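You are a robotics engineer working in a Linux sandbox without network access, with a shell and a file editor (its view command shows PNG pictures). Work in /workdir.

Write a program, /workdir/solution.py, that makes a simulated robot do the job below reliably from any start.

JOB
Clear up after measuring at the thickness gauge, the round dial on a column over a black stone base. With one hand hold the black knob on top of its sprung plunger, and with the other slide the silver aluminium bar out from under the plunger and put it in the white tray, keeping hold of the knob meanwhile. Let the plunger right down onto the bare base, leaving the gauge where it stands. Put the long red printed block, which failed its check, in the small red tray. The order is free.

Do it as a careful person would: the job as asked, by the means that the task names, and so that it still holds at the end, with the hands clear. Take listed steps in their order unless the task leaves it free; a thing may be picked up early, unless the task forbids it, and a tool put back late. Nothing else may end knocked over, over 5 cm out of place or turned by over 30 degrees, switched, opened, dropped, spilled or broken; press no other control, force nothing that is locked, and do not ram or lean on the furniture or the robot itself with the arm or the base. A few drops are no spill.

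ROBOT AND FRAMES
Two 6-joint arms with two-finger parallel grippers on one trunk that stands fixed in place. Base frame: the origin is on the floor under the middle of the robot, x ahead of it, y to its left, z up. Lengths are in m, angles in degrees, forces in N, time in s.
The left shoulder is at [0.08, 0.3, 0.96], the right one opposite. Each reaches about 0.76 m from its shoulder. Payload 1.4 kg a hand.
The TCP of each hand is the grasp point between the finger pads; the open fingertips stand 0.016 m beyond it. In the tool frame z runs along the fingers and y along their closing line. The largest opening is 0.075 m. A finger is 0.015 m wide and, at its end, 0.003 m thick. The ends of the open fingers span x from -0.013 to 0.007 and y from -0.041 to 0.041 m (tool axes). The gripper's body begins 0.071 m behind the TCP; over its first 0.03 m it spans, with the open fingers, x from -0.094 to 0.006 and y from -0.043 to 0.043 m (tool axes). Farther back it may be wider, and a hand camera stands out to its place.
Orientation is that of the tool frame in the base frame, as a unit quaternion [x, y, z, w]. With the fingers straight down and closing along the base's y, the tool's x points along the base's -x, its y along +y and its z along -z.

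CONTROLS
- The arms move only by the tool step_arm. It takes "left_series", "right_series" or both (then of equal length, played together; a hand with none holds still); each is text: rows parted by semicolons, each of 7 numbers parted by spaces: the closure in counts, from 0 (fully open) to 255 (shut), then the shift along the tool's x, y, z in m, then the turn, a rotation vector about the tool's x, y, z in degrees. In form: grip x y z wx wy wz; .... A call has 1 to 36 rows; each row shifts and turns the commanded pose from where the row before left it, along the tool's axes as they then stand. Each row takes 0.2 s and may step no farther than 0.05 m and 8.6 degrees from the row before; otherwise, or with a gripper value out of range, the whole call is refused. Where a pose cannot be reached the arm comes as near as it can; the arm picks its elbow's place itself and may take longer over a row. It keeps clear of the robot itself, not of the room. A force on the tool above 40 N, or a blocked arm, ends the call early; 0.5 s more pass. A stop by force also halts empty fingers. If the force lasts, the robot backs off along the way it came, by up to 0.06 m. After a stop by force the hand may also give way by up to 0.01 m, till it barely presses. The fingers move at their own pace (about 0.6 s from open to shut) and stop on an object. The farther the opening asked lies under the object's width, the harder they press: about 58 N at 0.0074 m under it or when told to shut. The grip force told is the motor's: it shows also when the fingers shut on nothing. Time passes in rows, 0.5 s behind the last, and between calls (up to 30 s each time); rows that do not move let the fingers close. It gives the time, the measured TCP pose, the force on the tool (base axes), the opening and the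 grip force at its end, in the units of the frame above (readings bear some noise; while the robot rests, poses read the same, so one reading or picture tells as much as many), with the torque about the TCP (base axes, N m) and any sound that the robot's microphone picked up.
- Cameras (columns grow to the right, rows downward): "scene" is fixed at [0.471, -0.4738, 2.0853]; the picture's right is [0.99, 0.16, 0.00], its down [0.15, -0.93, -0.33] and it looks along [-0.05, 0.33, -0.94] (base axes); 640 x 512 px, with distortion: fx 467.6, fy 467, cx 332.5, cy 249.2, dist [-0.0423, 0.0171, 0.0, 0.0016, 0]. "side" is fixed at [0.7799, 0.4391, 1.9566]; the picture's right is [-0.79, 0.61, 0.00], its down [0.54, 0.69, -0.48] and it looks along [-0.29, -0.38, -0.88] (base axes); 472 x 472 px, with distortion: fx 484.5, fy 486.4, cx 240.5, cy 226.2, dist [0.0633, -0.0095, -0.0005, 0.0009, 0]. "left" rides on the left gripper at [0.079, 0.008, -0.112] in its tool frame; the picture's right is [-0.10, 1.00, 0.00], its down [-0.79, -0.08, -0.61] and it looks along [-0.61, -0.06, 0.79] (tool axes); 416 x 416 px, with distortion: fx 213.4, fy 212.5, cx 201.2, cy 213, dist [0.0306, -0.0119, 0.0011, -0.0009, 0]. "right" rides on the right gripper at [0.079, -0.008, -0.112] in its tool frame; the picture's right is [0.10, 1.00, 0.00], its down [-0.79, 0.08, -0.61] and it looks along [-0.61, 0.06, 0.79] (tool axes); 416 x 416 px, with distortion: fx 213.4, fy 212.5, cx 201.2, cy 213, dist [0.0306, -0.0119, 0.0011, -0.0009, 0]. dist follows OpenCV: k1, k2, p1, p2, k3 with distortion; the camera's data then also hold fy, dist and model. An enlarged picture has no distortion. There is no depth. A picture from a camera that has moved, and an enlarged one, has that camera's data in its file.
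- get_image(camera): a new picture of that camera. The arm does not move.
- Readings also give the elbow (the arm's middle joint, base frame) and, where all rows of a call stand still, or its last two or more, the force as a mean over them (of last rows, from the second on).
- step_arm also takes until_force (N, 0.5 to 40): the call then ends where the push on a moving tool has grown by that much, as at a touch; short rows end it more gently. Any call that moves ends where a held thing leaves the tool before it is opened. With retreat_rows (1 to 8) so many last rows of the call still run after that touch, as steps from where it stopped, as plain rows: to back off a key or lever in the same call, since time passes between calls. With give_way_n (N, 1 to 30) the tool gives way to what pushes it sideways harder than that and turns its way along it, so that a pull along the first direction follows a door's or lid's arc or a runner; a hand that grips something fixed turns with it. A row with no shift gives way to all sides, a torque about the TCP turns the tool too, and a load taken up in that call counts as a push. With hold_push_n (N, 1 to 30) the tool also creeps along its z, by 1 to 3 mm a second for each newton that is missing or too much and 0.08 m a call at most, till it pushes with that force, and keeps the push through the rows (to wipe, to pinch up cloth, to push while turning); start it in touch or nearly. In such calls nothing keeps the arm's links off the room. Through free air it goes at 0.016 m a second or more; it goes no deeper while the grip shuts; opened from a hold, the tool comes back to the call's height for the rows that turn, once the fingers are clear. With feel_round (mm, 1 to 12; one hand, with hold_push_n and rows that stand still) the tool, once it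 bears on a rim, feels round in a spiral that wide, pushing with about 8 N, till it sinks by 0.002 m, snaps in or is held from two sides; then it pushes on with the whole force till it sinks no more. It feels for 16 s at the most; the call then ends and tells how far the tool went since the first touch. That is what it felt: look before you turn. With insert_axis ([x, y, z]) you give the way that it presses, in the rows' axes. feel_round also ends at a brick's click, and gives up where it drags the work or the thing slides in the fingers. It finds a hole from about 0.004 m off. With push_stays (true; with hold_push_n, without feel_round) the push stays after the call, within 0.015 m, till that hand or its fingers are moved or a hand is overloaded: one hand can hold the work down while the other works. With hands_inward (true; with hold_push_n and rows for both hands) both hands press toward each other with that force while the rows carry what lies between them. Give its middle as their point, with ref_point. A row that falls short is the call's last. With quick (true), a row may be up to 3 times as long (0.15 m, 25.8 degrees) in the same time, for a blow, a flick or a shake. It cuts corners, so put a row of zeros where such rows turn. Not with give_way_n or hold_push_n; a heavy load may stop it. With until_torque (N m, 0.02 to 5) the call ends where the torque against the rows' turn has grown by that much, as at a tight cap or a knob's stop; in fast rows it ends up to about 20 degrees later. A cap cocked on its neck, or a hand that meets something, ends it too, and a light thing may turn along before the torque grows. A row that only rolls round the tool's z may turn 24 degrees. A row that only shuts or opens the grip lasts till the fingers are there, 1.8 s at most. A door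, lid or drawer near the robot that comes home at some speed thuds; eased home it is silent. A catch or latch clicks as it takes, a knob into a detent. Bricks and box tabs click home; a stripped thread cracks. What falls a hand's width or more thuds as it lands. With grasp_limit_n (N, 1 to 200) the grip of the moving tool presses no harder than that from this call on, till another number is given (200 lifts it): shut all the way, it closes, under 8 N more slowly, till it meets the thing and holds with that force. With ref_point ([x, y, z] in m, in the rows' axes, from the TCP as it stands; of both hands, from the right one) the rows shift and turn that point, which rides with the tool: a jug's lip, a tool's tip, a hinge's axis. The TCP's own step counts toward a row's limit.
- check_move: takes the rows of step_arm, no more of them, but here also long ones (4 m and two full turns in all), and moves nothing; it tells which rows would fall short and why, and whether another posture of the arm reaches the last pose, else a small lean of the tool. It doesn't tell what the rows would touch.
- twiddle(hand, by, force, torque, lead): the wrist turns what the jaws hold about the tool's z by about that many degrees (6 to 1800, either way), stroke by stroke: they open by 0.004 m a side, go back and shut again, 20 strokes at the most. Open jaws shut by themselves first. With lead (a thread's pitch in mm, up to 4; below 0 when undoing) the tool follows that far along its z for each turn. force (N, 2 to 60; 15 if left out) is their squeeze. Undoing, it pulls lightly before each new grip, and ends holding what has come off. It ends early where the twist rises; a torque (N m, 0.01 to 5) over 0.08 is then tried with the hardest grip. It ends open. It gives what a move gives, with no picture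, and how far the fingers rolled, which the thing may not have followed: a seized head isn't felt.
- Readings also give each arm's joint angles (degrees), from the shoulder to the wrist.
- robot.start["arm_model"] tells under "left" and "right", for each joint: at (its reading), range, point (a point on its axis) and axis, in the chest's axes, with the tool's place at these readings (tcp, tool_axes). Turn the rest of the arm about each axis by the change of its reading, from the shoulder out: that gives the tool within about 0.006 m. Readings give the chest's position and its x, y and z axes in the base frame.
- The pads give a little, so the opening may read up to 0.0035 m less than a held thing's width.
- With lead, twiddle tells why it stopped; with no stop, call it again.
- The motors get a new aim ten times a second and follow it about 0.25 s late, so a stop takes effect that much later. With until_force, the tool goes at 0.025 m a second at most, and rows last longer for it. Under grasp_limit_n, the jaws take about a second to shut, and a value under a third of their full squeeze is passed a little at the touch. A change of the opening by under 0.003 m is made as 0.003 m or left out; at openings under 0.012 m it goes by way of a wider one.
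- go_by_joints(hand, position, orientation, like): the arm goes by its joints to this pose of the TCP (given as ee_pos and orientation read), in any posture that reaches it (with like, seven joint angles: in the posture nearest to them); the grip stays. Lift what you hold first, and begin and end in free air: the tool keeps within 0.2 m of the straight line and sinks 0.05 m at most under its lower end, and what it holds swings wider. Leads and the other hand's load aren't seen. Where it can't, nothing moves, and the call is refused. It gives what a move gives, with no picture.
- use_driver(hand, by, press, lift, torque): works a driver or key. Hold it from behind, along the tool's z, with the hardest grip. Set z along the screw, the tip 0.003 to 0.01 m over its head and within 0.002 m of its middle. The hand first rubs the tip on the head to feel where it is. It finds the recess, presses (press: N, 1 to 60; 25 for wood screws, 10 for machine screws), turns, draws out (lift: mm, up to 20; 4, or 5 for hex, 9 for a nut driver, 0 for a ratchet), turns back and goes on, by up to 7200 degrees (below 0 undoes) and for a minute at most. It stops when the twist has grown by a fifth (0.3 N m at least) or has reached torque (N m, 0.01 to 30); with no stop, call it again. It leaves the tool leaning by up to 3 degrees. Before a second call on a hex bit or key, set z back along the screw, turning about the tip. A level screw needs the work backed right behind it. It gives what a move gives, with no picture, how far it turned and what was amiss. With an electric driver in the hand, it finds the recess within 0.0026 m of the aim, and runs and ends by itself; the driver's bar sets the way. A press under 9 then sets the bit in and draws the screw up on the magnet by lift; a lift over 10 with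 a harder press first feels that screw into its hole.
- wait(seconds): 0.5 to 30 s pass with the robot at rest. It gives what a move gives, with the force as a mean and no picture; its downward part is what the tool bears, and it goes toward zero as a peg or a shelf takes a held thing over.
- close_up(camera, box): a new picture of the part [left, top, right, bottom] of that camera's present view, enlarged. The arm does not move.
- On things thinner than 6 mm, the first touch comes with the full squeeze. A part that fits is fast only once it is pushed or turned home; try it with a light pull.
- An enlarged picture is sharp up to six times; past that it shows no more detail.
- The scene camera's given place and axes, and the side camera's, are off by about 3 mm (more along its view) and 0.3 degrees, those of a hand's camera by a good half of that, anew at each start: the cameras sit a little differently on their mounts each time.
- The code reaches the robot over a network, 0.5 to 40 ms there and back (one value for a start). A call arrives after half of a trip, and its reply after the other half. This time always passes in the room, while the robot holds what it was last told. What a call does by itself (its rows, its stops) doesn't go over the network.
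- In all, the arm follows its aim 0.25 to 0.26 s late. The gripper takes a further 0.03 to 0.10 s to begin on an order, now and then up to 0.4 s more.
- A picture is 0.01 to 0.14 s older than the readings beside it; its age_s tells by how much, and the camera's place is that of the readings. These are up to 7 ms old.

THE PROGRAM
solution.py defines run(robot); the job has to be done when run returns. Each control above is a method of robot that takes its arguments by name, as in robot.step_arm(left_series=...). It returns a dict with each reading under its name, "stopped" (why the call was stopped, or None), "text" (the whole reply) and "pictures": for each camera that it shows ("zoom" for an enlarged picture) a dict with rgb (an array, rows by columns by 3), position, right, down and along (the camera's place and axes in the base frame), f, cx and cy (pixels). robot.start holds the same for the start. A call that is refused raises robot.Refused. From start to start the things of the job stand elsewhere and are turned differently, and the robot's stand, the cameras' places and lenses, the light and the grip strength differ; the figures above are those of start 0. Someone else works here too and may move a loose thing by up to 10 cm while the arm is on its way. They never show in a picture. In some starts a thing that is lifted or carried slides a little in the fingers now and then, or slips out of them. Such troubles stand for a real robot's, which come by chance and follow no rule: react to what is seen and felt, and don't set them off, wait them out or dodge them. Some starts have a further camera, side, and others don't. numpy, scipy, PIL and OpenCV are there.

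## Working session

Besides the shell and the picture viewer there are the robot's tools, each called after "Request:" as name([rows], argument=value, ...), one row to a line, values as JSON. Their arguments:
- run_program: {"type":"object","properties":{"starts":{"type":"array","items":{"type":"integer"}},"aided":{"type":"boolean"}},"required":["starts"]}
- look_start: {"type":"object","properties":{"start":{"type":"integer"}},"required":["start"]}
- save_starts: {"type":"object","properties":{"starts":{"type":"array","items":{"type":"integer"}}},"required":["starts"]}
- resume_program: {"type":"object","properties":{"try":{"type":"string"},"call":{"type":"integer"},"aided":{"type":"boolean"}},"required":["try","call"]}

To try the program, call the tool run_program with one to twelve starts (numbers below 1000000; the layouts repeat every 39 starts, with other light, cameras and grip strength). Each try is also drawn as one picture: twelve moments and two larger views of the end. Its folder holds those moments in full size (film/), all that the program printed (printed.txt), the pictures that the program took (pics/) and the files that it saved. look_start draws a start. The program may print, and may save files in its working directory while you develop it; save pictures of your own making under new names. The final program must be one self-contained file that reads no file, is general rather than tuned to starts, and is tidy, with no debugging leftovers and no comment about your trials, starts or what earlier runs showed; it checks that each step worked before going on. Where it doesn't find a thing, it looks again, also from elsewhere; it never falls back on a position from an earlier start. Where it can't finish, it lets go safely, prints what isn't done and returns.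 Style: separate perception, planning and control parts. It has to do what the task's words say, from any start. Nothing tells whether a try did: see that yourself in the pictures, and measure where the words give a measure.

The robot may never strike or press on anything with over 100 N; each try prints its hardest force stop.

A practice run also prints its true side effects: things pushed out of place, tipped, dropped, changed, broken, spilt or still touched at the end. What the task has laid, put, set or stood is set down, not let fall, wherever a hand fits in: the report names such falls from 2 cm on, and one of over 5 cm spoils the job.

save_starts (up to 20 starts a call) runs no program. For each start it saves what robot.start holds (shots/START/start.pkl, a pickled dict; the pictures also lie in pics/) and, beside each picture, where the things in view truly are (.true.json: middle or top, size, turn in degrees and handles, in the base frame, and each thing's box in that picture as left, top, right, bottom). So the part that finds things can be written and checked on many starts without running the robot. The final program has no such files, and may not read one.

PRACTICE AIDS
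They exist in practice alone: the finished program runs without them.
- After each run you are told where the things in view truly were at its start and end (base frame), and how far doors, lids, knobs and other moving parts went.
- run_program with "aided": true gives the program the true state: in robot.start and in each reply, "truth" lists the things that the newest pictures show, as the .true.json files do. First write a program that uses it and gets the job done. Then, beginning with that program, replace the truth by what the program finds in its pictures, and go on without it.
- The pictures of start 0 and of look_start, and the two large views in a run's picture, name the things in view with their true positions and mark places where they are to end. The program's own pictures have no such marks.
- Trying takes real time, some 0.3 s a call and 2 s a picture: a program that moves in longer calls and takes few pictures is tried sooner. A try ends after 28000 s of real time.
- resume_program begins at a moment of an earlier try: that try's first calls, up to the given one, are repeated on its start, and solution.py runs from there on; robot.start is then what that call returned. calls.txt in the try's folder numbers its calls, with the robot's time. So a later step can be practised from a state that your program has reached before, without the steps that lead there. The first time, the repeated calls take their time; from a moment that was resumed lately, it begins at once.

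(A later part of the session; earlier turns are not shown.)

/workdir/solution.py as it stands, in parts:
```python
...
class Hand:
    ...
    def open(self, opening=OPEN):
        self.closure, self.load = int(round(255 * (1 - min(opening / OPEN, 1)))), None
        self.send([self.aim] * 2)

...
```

Request:
run_program(starts=[968,969,970,971,972])

```text
start 968: the program ran to its end; ended at 306 s after 231 calls; force stops 0; side effects: none; picture: runs/086_start968/film.png
truly, at the start (base frame, m): thickness gauge lifting knob middle [0.547, -0.32, 1.087], slid to 0.0195 (shut 0.0, open 0.04); profile offcut middle [0.552, -0.31, 0.91], turned -90.0 degrees; flake tray middle [0.611, -0.04, 0.88], turned 111.0 degrees; rough printed block middle [0.554, -0.512, 0.872], turned 37.0 degrees; red parts tray middle [0.647, -0.713, 0.873], turned 24.0 degrees; thickness gauge zero button middle [0.53, -0.32, 1.003], slid to -0.0 (shut 0.0, open 0.003); thickness gauge middle [0.58, -0.32, 0.975], turned -90.0 degrees; assembly bench swatches drawer middle [0.696, 0.33, 0.745], slid to 0.0 (shut 0.0, open 0.33); thickness gauge power switch middle [0.61, -0.32, 1.037], turned to -12.0 degrees (shut -12.0, open 12.0); flexible printed bumper middle [0.8, 0.27, 0.87]; flexible printed bumper middle [0.8, 0.37, 0.87]; assembly bench fittings drawer middle [0.696, -0.22, 0.745], slid to 0.0 (shut 0.0, open 0.33)
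truly, at the end (base frame, m): thickness gauge lifting knob middle [0.547, -0.32, 1.067], slid to -0.0 (shut 0.0, open 0.04); profile offcut middle [0.615, -0.04, 0.874], turned -16.0 degrees; flake tray middle [0.611, -0.04, 0.88], turned 111.0 degrees; rough printed block middle [0.624, -0.69, 0.876], turned 92.0 degrees; red parts tray middle [0.623, -0.691, 0.873], turned 2.0 degrees; thickness gauge zero button middle [0.53, -0.32, 1.003], slid to -0.0 (shut 0.0, open 0.003); thickness gauge middle [0.58, -0.32, 0.975], turned -90.0 degrees; thickness gauge power switch middle [0.61, -0.32, 1.037], turned to -12.0 degrees (shut -12.0, open 12.0)
truly, parts that move: thickness gauge lifting knob slides from 0 (shut) to 40 (open) mm: 19.5 at the start, -0 to 36.5 on the way, -0 at the end; thickness gauge zero button slides from 0 (shut) to 3 (open) mm: -0 at the start, -0 to -0 on the way, -0 at the end; assembly bench swatches drawer slides from 0 (shut) to 330 (open) mm: 0 at the start, 0 to 0 on the way, 0 at the end; thickness gauge power switch turns from -12 (shut) to 12 (open) degrees: -12 at the start, -12 to -12 on the way, -12 at the end; assembly bench fittings drawer slides from 0 (shut) to 330 (open) mm: 0 at the start, 0 to 0 on the way, 0 at the end; assembly bench prints drawer slides from 0 (shut) to 330 (open) mm: 0 at the start, 0 to 0 on the way, 0 at the end; cell tester cradle spring contact slides from 0 (shut) to 5 (open) mm: -0 at the start, -0 to -0 on the way, -0 at the end; second printed roller bearing slides from 0 (shut) to 6 (open) mm: 0 at the start, 0 to 0 on the way, 0 at the end

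start 969: the program ran to its end; ended at 172 s after 143 calls; force stops 0; side effects: none; picture: runs/086_start969/film.png
truly, at the start (base frame, m): thickness gauge lifting knob middle [0.497, 0.03, 1.087], slid to 0.0195 (shut 0.0, open 0.04); profile offcut middle [0.502, 0.04, 0.91], turned -90.0 degrees; flake tray middle [0.625, 0.262, 0.88], turned -119.0 degrees; rough printed block middle [0.525, -0.287, 0.872], turned -147.0 degrees; red parts tray middle [0.589, -0.424, 0.873], turned -66.0 degrees; thickness gauge middle [0.53, 0.03, 0.975], turned -90.0 degrees; assembly bench prints drawer middle [0.646, -0.42, 0.745], slid to 0.0 (shut 0.0, open 0.33); assembly bench fittings drawer middle [0.646, 0.13, 0.745], slid to 0.0 (shut 0.0, open 0.33); thickness gauge power switch middle [0.56, 0.03, 1.037], turned to -12.0 degrees (shut -12.0, open 12.0); printed gear middle [0.76, 0.32, 0.869], turned -90.0 degrees; ribbon roll middle [0.78, -0.29, 0.881], turned -90.0 degrees; battery cell middle [0.765, -0.41, 0.869], turned -90.0 degrees; ribbon roll middle [0.78, -0.2, 0.881], turned -90.0 degrees; printed knob middle [0.75, -0.12, 0.871], turned -90.0 degrees; first printed roller bearing middle [0.79, 0.23, 0.879], slid to 0.0 (shut 0.0, open 0.006); printed housing middle [0.78, 0.41, 0.869], turned -90.0 degrees
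truly, at the end (base frame, m): thickness gauge lifting knob middle [0.497, 0.03, 1.067], slid to -0.0 (shut 0.0, open 0.04); profile offcut middle [0.63, 0.261, 0.874], turned 1.0 degrees; flake tray middle [0.625, 0.262, 0.88], turned -119.0 degrees; rough printed block middle [0.587, -0.422, 0.876], turned -156.0 degrees; red parts tray middle [0.589, -0.42, 0.873], turned -67.0 degrees; assembly bench prints drawer middle [0.646, -0.42, 0.745], slid to 0.0 (shut 0.0, open 0.33)
truly, parts that move: thickness gauge lifting knob slides from 0 (shut) to 40 (open) mm: 19.5 at the start, -0 to 33.7 on the way, -0 at the end; assembly bench prints drawer slides from 0 (shut) to 330 (open) mm: 0 at the start, 0 to 0 on the way, 0 at the end; assembly bench fittings drawer slides from 0 (shut) to 330 (open) mm: 0 at the start, 0 to 0 on the way, 0 at the end; thickness gauge power switch turns from -12 (shut) to 12 (open) degrees: -12 at the start, -12 to -12 on the way, -12 at the end; first printed roller bearing slides from 0 (shut) to 6 (open) mm: 0 at the start, 0 to 0 on the way, 0 at the end; cell tester cradle spring contact slides from 0 (shut) to 5 (open) mm: -0 at the start, -0 to -0 on the way, -0 at the end; tag printer power switch turns from -12 (shut) to 12 (open) degrees: -12 at the start, -12 to -12 on the way, -12 at the end; thickness gauge zero button slides from 0 (shut) to 3 (open) mm: -0 at the start, -0 to -0 on the way, -0 at the end

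start 970: the program ran to its end; ended at 184 s after 147 calls; force stops 0; side effects: none; picture: runs/086_start970/film.png
truly, at the start (base frame, m): thickness gauge lifting knob middle [0.497, -0.02, 1.087], slid to 0.0195 (shut 0.0, open 0.04); profile offcut middle [0.502, -0.01, 0.91], turned -90.0 degrees; flake tray middle [0.62, 0.276, 0.88], turned 12.0 degrees; rough printed block middle [0.612, -0.182, 0.872], turned 164.0 degrees; red parts tray middle [0.617, -0.382, 0.873], turned -120.0 degrees; thickness gauge middle [0.53, -0.02, 0.975], turned -90.0 degrees; thickness gauge zero button middle [0.48, -0.02, 1.003], slid to -0.0 (shut 0.0, open 0.003); assembly bench prints drawer middle [0.646, -0.47, 0.745], slid to 0.0 (shut 0.0, open 0.33); thickness gauge power switch middle [0.56, -0.02, 1.037], turned to -12.0 degrees (shut -12.0, open 12.0); assembly bench fittings drawer middle [0.646, 0.08, 0.745], slid to 0.0 (shut 0.0, open 0.33); printed gear middle [0.76, 0.27, 0.869], turned -90.0 degrees; printed knob middle [0.75, -0.17, 0.871], turned -90.0 degrees; ribbon roll middle [0.78, -0.34, 0.881], turned -90.0 degrees; ribbon roll middle [0.78, -0.25, 0.881], turned -90.0 degrees; printed housing middle [0.78, 0.36, 0.869], turned -90.0 degrees; battery cell middle [0.765, -0.46, 0.869], turned -90.0 degrees
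truly, at the end (base frame, m): thickness gauge lifting knob middle [0.497, -0.02, 1.067], slid to -0.0 (shut 0.0, open 0.04); profile offcut middle [0.621, 0.274, 0.874], turned -41.0 degrees; flake tray middle [0.62, 0.276, 0.88], turned 12.0 degrees; rough printed block middle [0.619, -0.383, 0.876], turned 150.0 degrees; red parts tray middle [0.618, -0.383, 0.873], turned -120.0 degrees; assembly bench prints drawer middle [0.646, -0.47, 0.745], slid to 0.0 (shut 0.0, open 0.33); thickness gauge zero button middle [0.48, -0.02, 1.003], slid to -0.0 (shut 0.0, open 0.003)
truly, parts that move: thickness gauge lifting knob slides from 0 (shut) to 40 (open) mm: 19.5 at the start, -0 to 29.4 on the way, -0 at the end; thickness gauge zero button slides from 0 (shut) to 3 (open) mm: -0 at the start, -0 to -0 on the way, -0 at the end; assembly bench prints drawer slides from 0 (shut) to 330 (open) mm: 0 at the start, 0 to 0 on the way, 0 at the end; thickness gauge power switch turns from -12 (shut) to 12 (open) degrees: -12 at the start, -12 to -12 on the way, -12 at the end; assembly bench fittings drawer slides from 0 (shut) to 330 (open) mm: 0 at the start, 0 to 0 on the way, 0 at the end; cell tester cradle spring contact slides from 0 (shut) to 5 (open) mm: -0 at the start, -0 to -0 on the way, -0 at the end; tag printer power switch turns from -12 (shut) to 12 (open) degrees: -12 at the start, -12 to -12 on the way, -12 at the end; second printed roller bearing slides from 0 (shut) to 6 (open) mm: 0 at the start, 0 to 0 on the way, 0 at the end

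start 971: the program ran to its end; ended at 178 s after 147 calls; force stops 0; side effects: none; picture: runs/086_start971/film.png
truly, at the start (base frame, m): thickness gauge lifting knob middle [0.547, 0.08, 1.087], slid to 0.0195 (shut 0.0, open 0.04); profile offcut middle [0.552, 0.09, 0.91], turned -90.0 degrees; flake tray middle [0.55, 0.235, 0.88], turned 7.0 degrees; rough printed block middle [0.545, -0.209, 0.872], turned -153.0 degrees; red parts tray middle [0.61, -0.419, 0.873], turned -89.0 degrees; thickness gauge zero button middle [0.53, 0.08, 1.003], slid to -0.0 (shut 0.0, open 0.003); thickness gauge middle [0.58, 0.08, 0.975], turned -90.0 degrees; assembly bench prints drawer middle [0.696, -0.37, 0.745], slid to 0.0 (shut 0.0, open 0.33); thickness gauge power switch middle [0.61, 0.08, 1.037], turned to -12.0 degrees (shut -12.0, open 12.0); assembly bench fittings drawer middle [0.696, 0.18, 0.745], slid to 0.0 (shut 0.0, open 0.33); printed gear middle [0.81, 0.37, 0.869], turned -90.0 degrees; battery cell middle [0.815, -0.36, 0.869], turned -90.0 degrees; ribbon roll middle [0.83, -0.24, 0.881], turned -90.0 degrees; printed bracket middle [0.8, 0.12, 0.877], turned -90.0 degrees; first printed roller bearing middle [0.84, 0.28, 0.879], slid to 0.0 (shut 0.0, open 0.006); printed roller middle [0.84, 0.28, 0.868], turned -90.0 degrees
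truly, at the end (base frame, m): thickness gauge lifting knob middle [0.547, 0.08, 1.067], slid to -0.0 (shut 0.0, open 0.04); profile offcut middle [0.553, 0.235, 0.874], turned -47.0 degrees; flake tray middle [0.55, 0.235, 0.88], turned 7.0 degrees; rough printed block middle [0.61, -0.42, 0.876], turned 180.0 degrees; red parts tray middle [0.61, -0.419, 0.873], turned -89.0 degrees; thickness gauge zero button middle [0.531, 0.08, 1.003], slid to -0.0 (shut 0.0, open 0.003)
truly, parts that move: thickness gauge lifting knob slides from 0 (shut) to 40 (open) mm: 19.5 at the start, -0 to 34.9 on the way, -0 at the end; thickness gauge zero button slides from 0 (shut) to 3 (open) mm: -0 at the start, -0 to -0 on the way, -0 at the end; assembly bench prints drawer slides from 0 (shut) to 330 (open) mm: 0 at the start, 0 to 0 on the way, 0 at the end; thickness gauge power switch turns from -12 (shut) to 12 (open) degrees: -12 at the start, -12 to -12 on the way, -12 at the end; assembly bench fittings drawer slides from 0 (shut) to 330 (open) mm: 0 at the start, 0 to 0 on the way, 0 at the end; first printed roller bearing slides from 0 (shut) to 6 (open) mm: 0 at the start, 0 to 0 on the way, 0 at the end; cell tester cradle spring contact slides from 0 (shut) to 5 (open) mm: -0 at the start, -0 to -0 on the way, -0 at the end; second printed roller bearing slides from 0 (shut) to 6 (open) mm: 0 at the start, 0 to 0 on the way, 0 at the end

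start 972: the program ran to its end; ended at 239 s after 198 calls; force stops 0; side effects: none; picture: runs/086_start972/film.png
truly, at the start (base frame, m): thickness gauge lifting knob middle [0.547, 0.08, 1.087], slid to 0.0195 (shut 0.0, open 0.04); profile offcut middle [0.552, 0.09, 0.91], turned -90.0 degrees; flake tray middle [0.677, 0.423, 0.88], turned 93.0 degrees; rough printed block middle [0.728, -0.179, 0.872], turned 60.0 degrees; red parts tray middle [0.659, -0.312, 0.873], turned -65.0 degrees; thickness gauge zero button middle [0.53, 0.08, 1.003], slid to -0.0 (shut 0.0, open 0.003); thickness gauge middle [0.58, 0.08, 0.975], turned -90.0 degrees; assembly bench prints drawer middle [0.696, -0.37, 0.745], slid to 0.0 (shut 0.0, open 0.33); thickness gauge power switch middle [0.61, 0.08, 1.037], turned to -12.0 degrees (shut -12.0, open 12.0); assembly bench fittings drawer middle [0.696, 0.18, 0.745], slid to 0.0 (shut 0.0, open 0.33); printed gear middle [0.81, 0.37, 0.869], turned -90.0 degrees; battery cell middle [0.815, -0.36, 0.869], turned -90.0 degrees; ribbon roll middle [0.83, -0.24, 0.881], turned -90.0 degrees; printed bracket middle [0.8, 0.12, 0.877], turned -90.0 degrees; battery cell middle [0.815, -0.45, 0.869], turned -90.0 degrees; first printed roller bearing middle [0.84, 0.28, 0.879], slid to 0.0 (shut 0.0, open 0.006)
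truly, at the end (base frame, m): thickness gauge lifting knob middle [0.547, 0.08, 1.067], slid to -0.0 (shut 0.0, open 0.04); profile offcut middle [0.68, 0.423, 0.874], turned 39.0 degrees; flake tray middle [0.677, 0.423, 0.88], turned 93.0 degrees; rough printed block middle [0.66, -0.311, 0.876], turned 25.0 degrees; red parts tray middle [0.659, -0.312, 0.873], turned -65.0 degrees; thickness gauge zero button middle [0.53, 0.08, 1.003], slid to -0.0 (shut 0.0, open 0.003)
truly, parts that move: thickness gauge lifting knob slides from 0 (shut) to 40 (open) mm: 19.5 at the start, 0 to 33.1 on the way, -0 at the end; thickness gauge zero button slides from 0 (shut) to 3 (open) mm: -0 at the start, -0 to -0 on the way, -0 at the end; assembly bench prints drawer slides from 0 (shut) to 330 (open) mm: 0 at the start, 0 to 0 on the way, 0 at the end; thickness gauge power switch turns from -12 (shut) to 12 (open) degrees: -12 at the start, -12 to -12 on the way, -12 at the end; assembly bench fittings drawer slides from 0 (shut) to 330 (open) mm: 0 at the start, 0 to 0 on the way, 0 at the end; first printed roller bearing slides from 0 (shut) to 6 (open) mm: 0 at the start, 0 to 0 on the way, 0 at the end; cell tester cradle spring contact slides from 0 (shut) to 5 (open) mm: -0 at the start, -0 to -0 on the way, -0 at the end; second printed roller bearing slides from 0 (shut) to 6 (open) mm: 0 at the start, 0 to 0 on the way, 0 at the end
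```

```bash
cd /workdir/dev; export OMP_NUM_THREADS=1; cat m14.py; ls ../runs/084_start955/pics | grep -c zoom.png; grep -n close_up ../runs/084_start955/calls.txt | awk '{printf "%s:%s ", $1,$2}' | cut -c1-1200
```

```text
from dbg import *
import sys,json
d=glob.glob('/workdir/runs/'+sys.argv[1]+'*')[-1];a,b=map(int,sys.argv[2:4])
T={int(l.split()[0]):l.split()[1] for l in open(d+'/calls.txt')}
ims=[]
for f in sorted(glob.glob(d+'/pics/*_zoom.png')):
    n=int(os.path.basename(f)[:3])
    if a<=n<=b:
        j=json.load(open(f[:-3]+'json'))
        im=cv2.resize(cv2.imread(f),(260,260));ims.append(cv2.putText(im,'%d %ss'%(n,T.get(n)),(4,18),0,.6,(255,0,255),2))
while len(ims)%7: ims.append(ims[0]*0)
cv2.imwrite('/tmp/a.png',np.vstack([np.hstack(ims[i:i+7]) for i in range(0,len(ims),7)]))
69
5:5:6.2 6:6:8.5 7:7:9.0 8:8:10.3 9:9:10.7 10:10:11.7 11:11:12.1 12:12:14.0 13:13:14.3 14:14:14.8 15:15:15.2 16:16:15.6 19:19:20.1 20:20:20.2 22:22:23.0 25:25:27.8 26:26:43.9 27:27:54.3 30:30:60.2 31:31:60.4 34:34:66.3 39:39:70.3 41:41:71.5 44:44:73.6 59:59:94.5 60:60:94.8 63:63:100.6 64:64:100.8 67:67:104.5 75:75:111.5 86:86:131.4 87:87:131.7 90:90:136.7 91:91:137.0 94:94:140.6 96:96:141.7 105:105:155.9 110:110:160.2 121:121:170.3 122:122:170.8 123:123:172.0 125:125:193.2 126:126:193.5 127:127:193.8 128:128:194.4 131:131:203.3 133:133:205.7 135:135:208.1 137:137:209.4 141:141:221.7 142:142:221.8 145:145:226.2 153:153:234.6 160:160:241.5 167:167:248.0 173:173:253.5 178:178:257.6 180:180:259.8 191:191:274.4 192:192:275.1 193:193:275.3 196:196:284.9 199:199:293.8 202:202:296.1 211:211:309.6 215:215:312.8 227:227:324.2 228:228:325.0 240:240:339.6 
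```

```bash
cd /workdir/dev; export OMP_NUM_THREADS=1; cmp ../solution.py final_v26.py && cmp ../solution.py ../runs/086_start972/solution.py && echo "solution.py is the file last run"; for d in ../runs/08[3-6]_*; do [ -s $d/printed.txt ] && { echo $d; cat $d/printed.txt; }; done; grep -nE "open\(['\"]|imread|imwrite|pickle|truth|import os" ../solution.py; cat > m20.py <<'EOF'
import sys,glob,os,cv2,numpy as np
d=glob.glob('/workdir/runs/'+sys.argv[1]+'*')[-1];a,b=map(int,sys.argv[2:4])
calls=[l.split() for l in open(d+'/calls.txt') if 'close_up' in l]
ims=[]
for c,f in zip(calls,sorted(glob.glob(d+'/pics/*_zoom.png'))):
    if a<=int(c[0])<=b:
        ims.append(cv2.putText(cv2.resize(cv2.imread(f),(220,220)),'%s %ss'%(c[0],c[1]),(4,18),0,.55,(255,0,255),2))
while len(ims)%7: ims.append(ims[0]*0)
cv2.imwrite('/tmp/a.png',np.vstack([np.hstack(ims[i:i+7]) for i in range(0,len(ims),7)]))
EOF
python m20.py 084_start955 14 123
```

```text
solution.py is the file last run
../runs/084_start949
Not done: clearing the gauge, because the hands cannot reach both the knob and the bar.
../runs/084_start953
Not done: putting the block in the red tray, because the block is out of reach.
Not done: clearing the gauge, because the hands cannot reach both the knob and the bar.
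```

View /tmp/a.png

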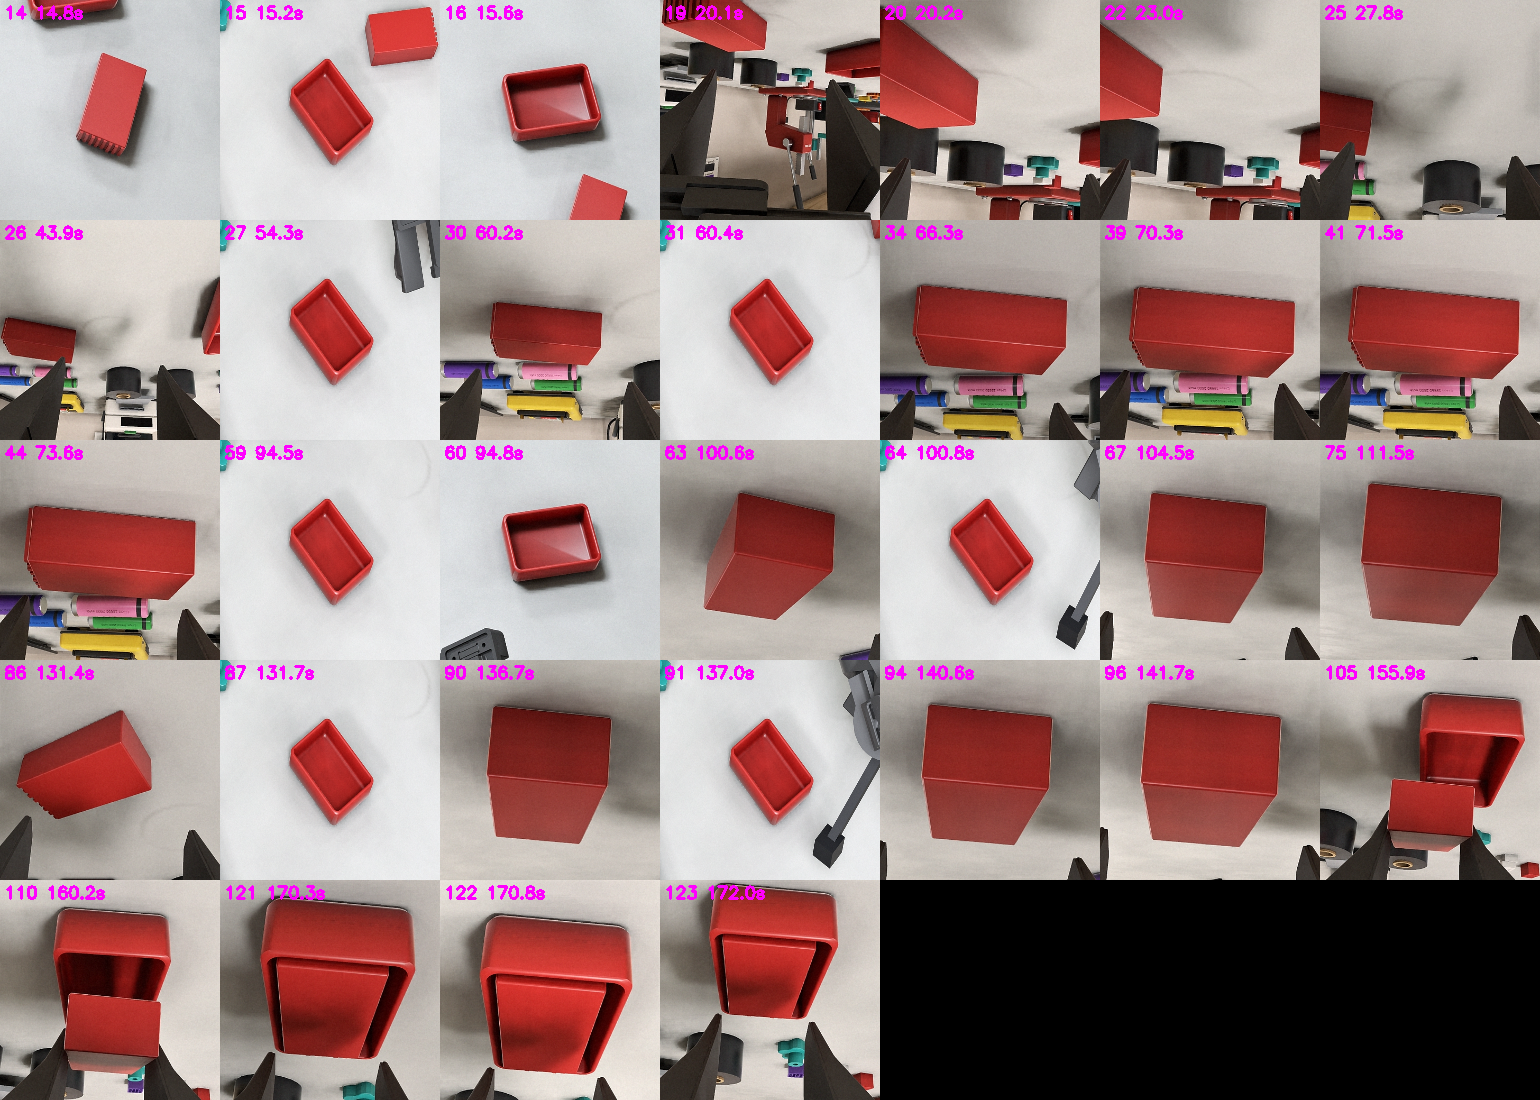

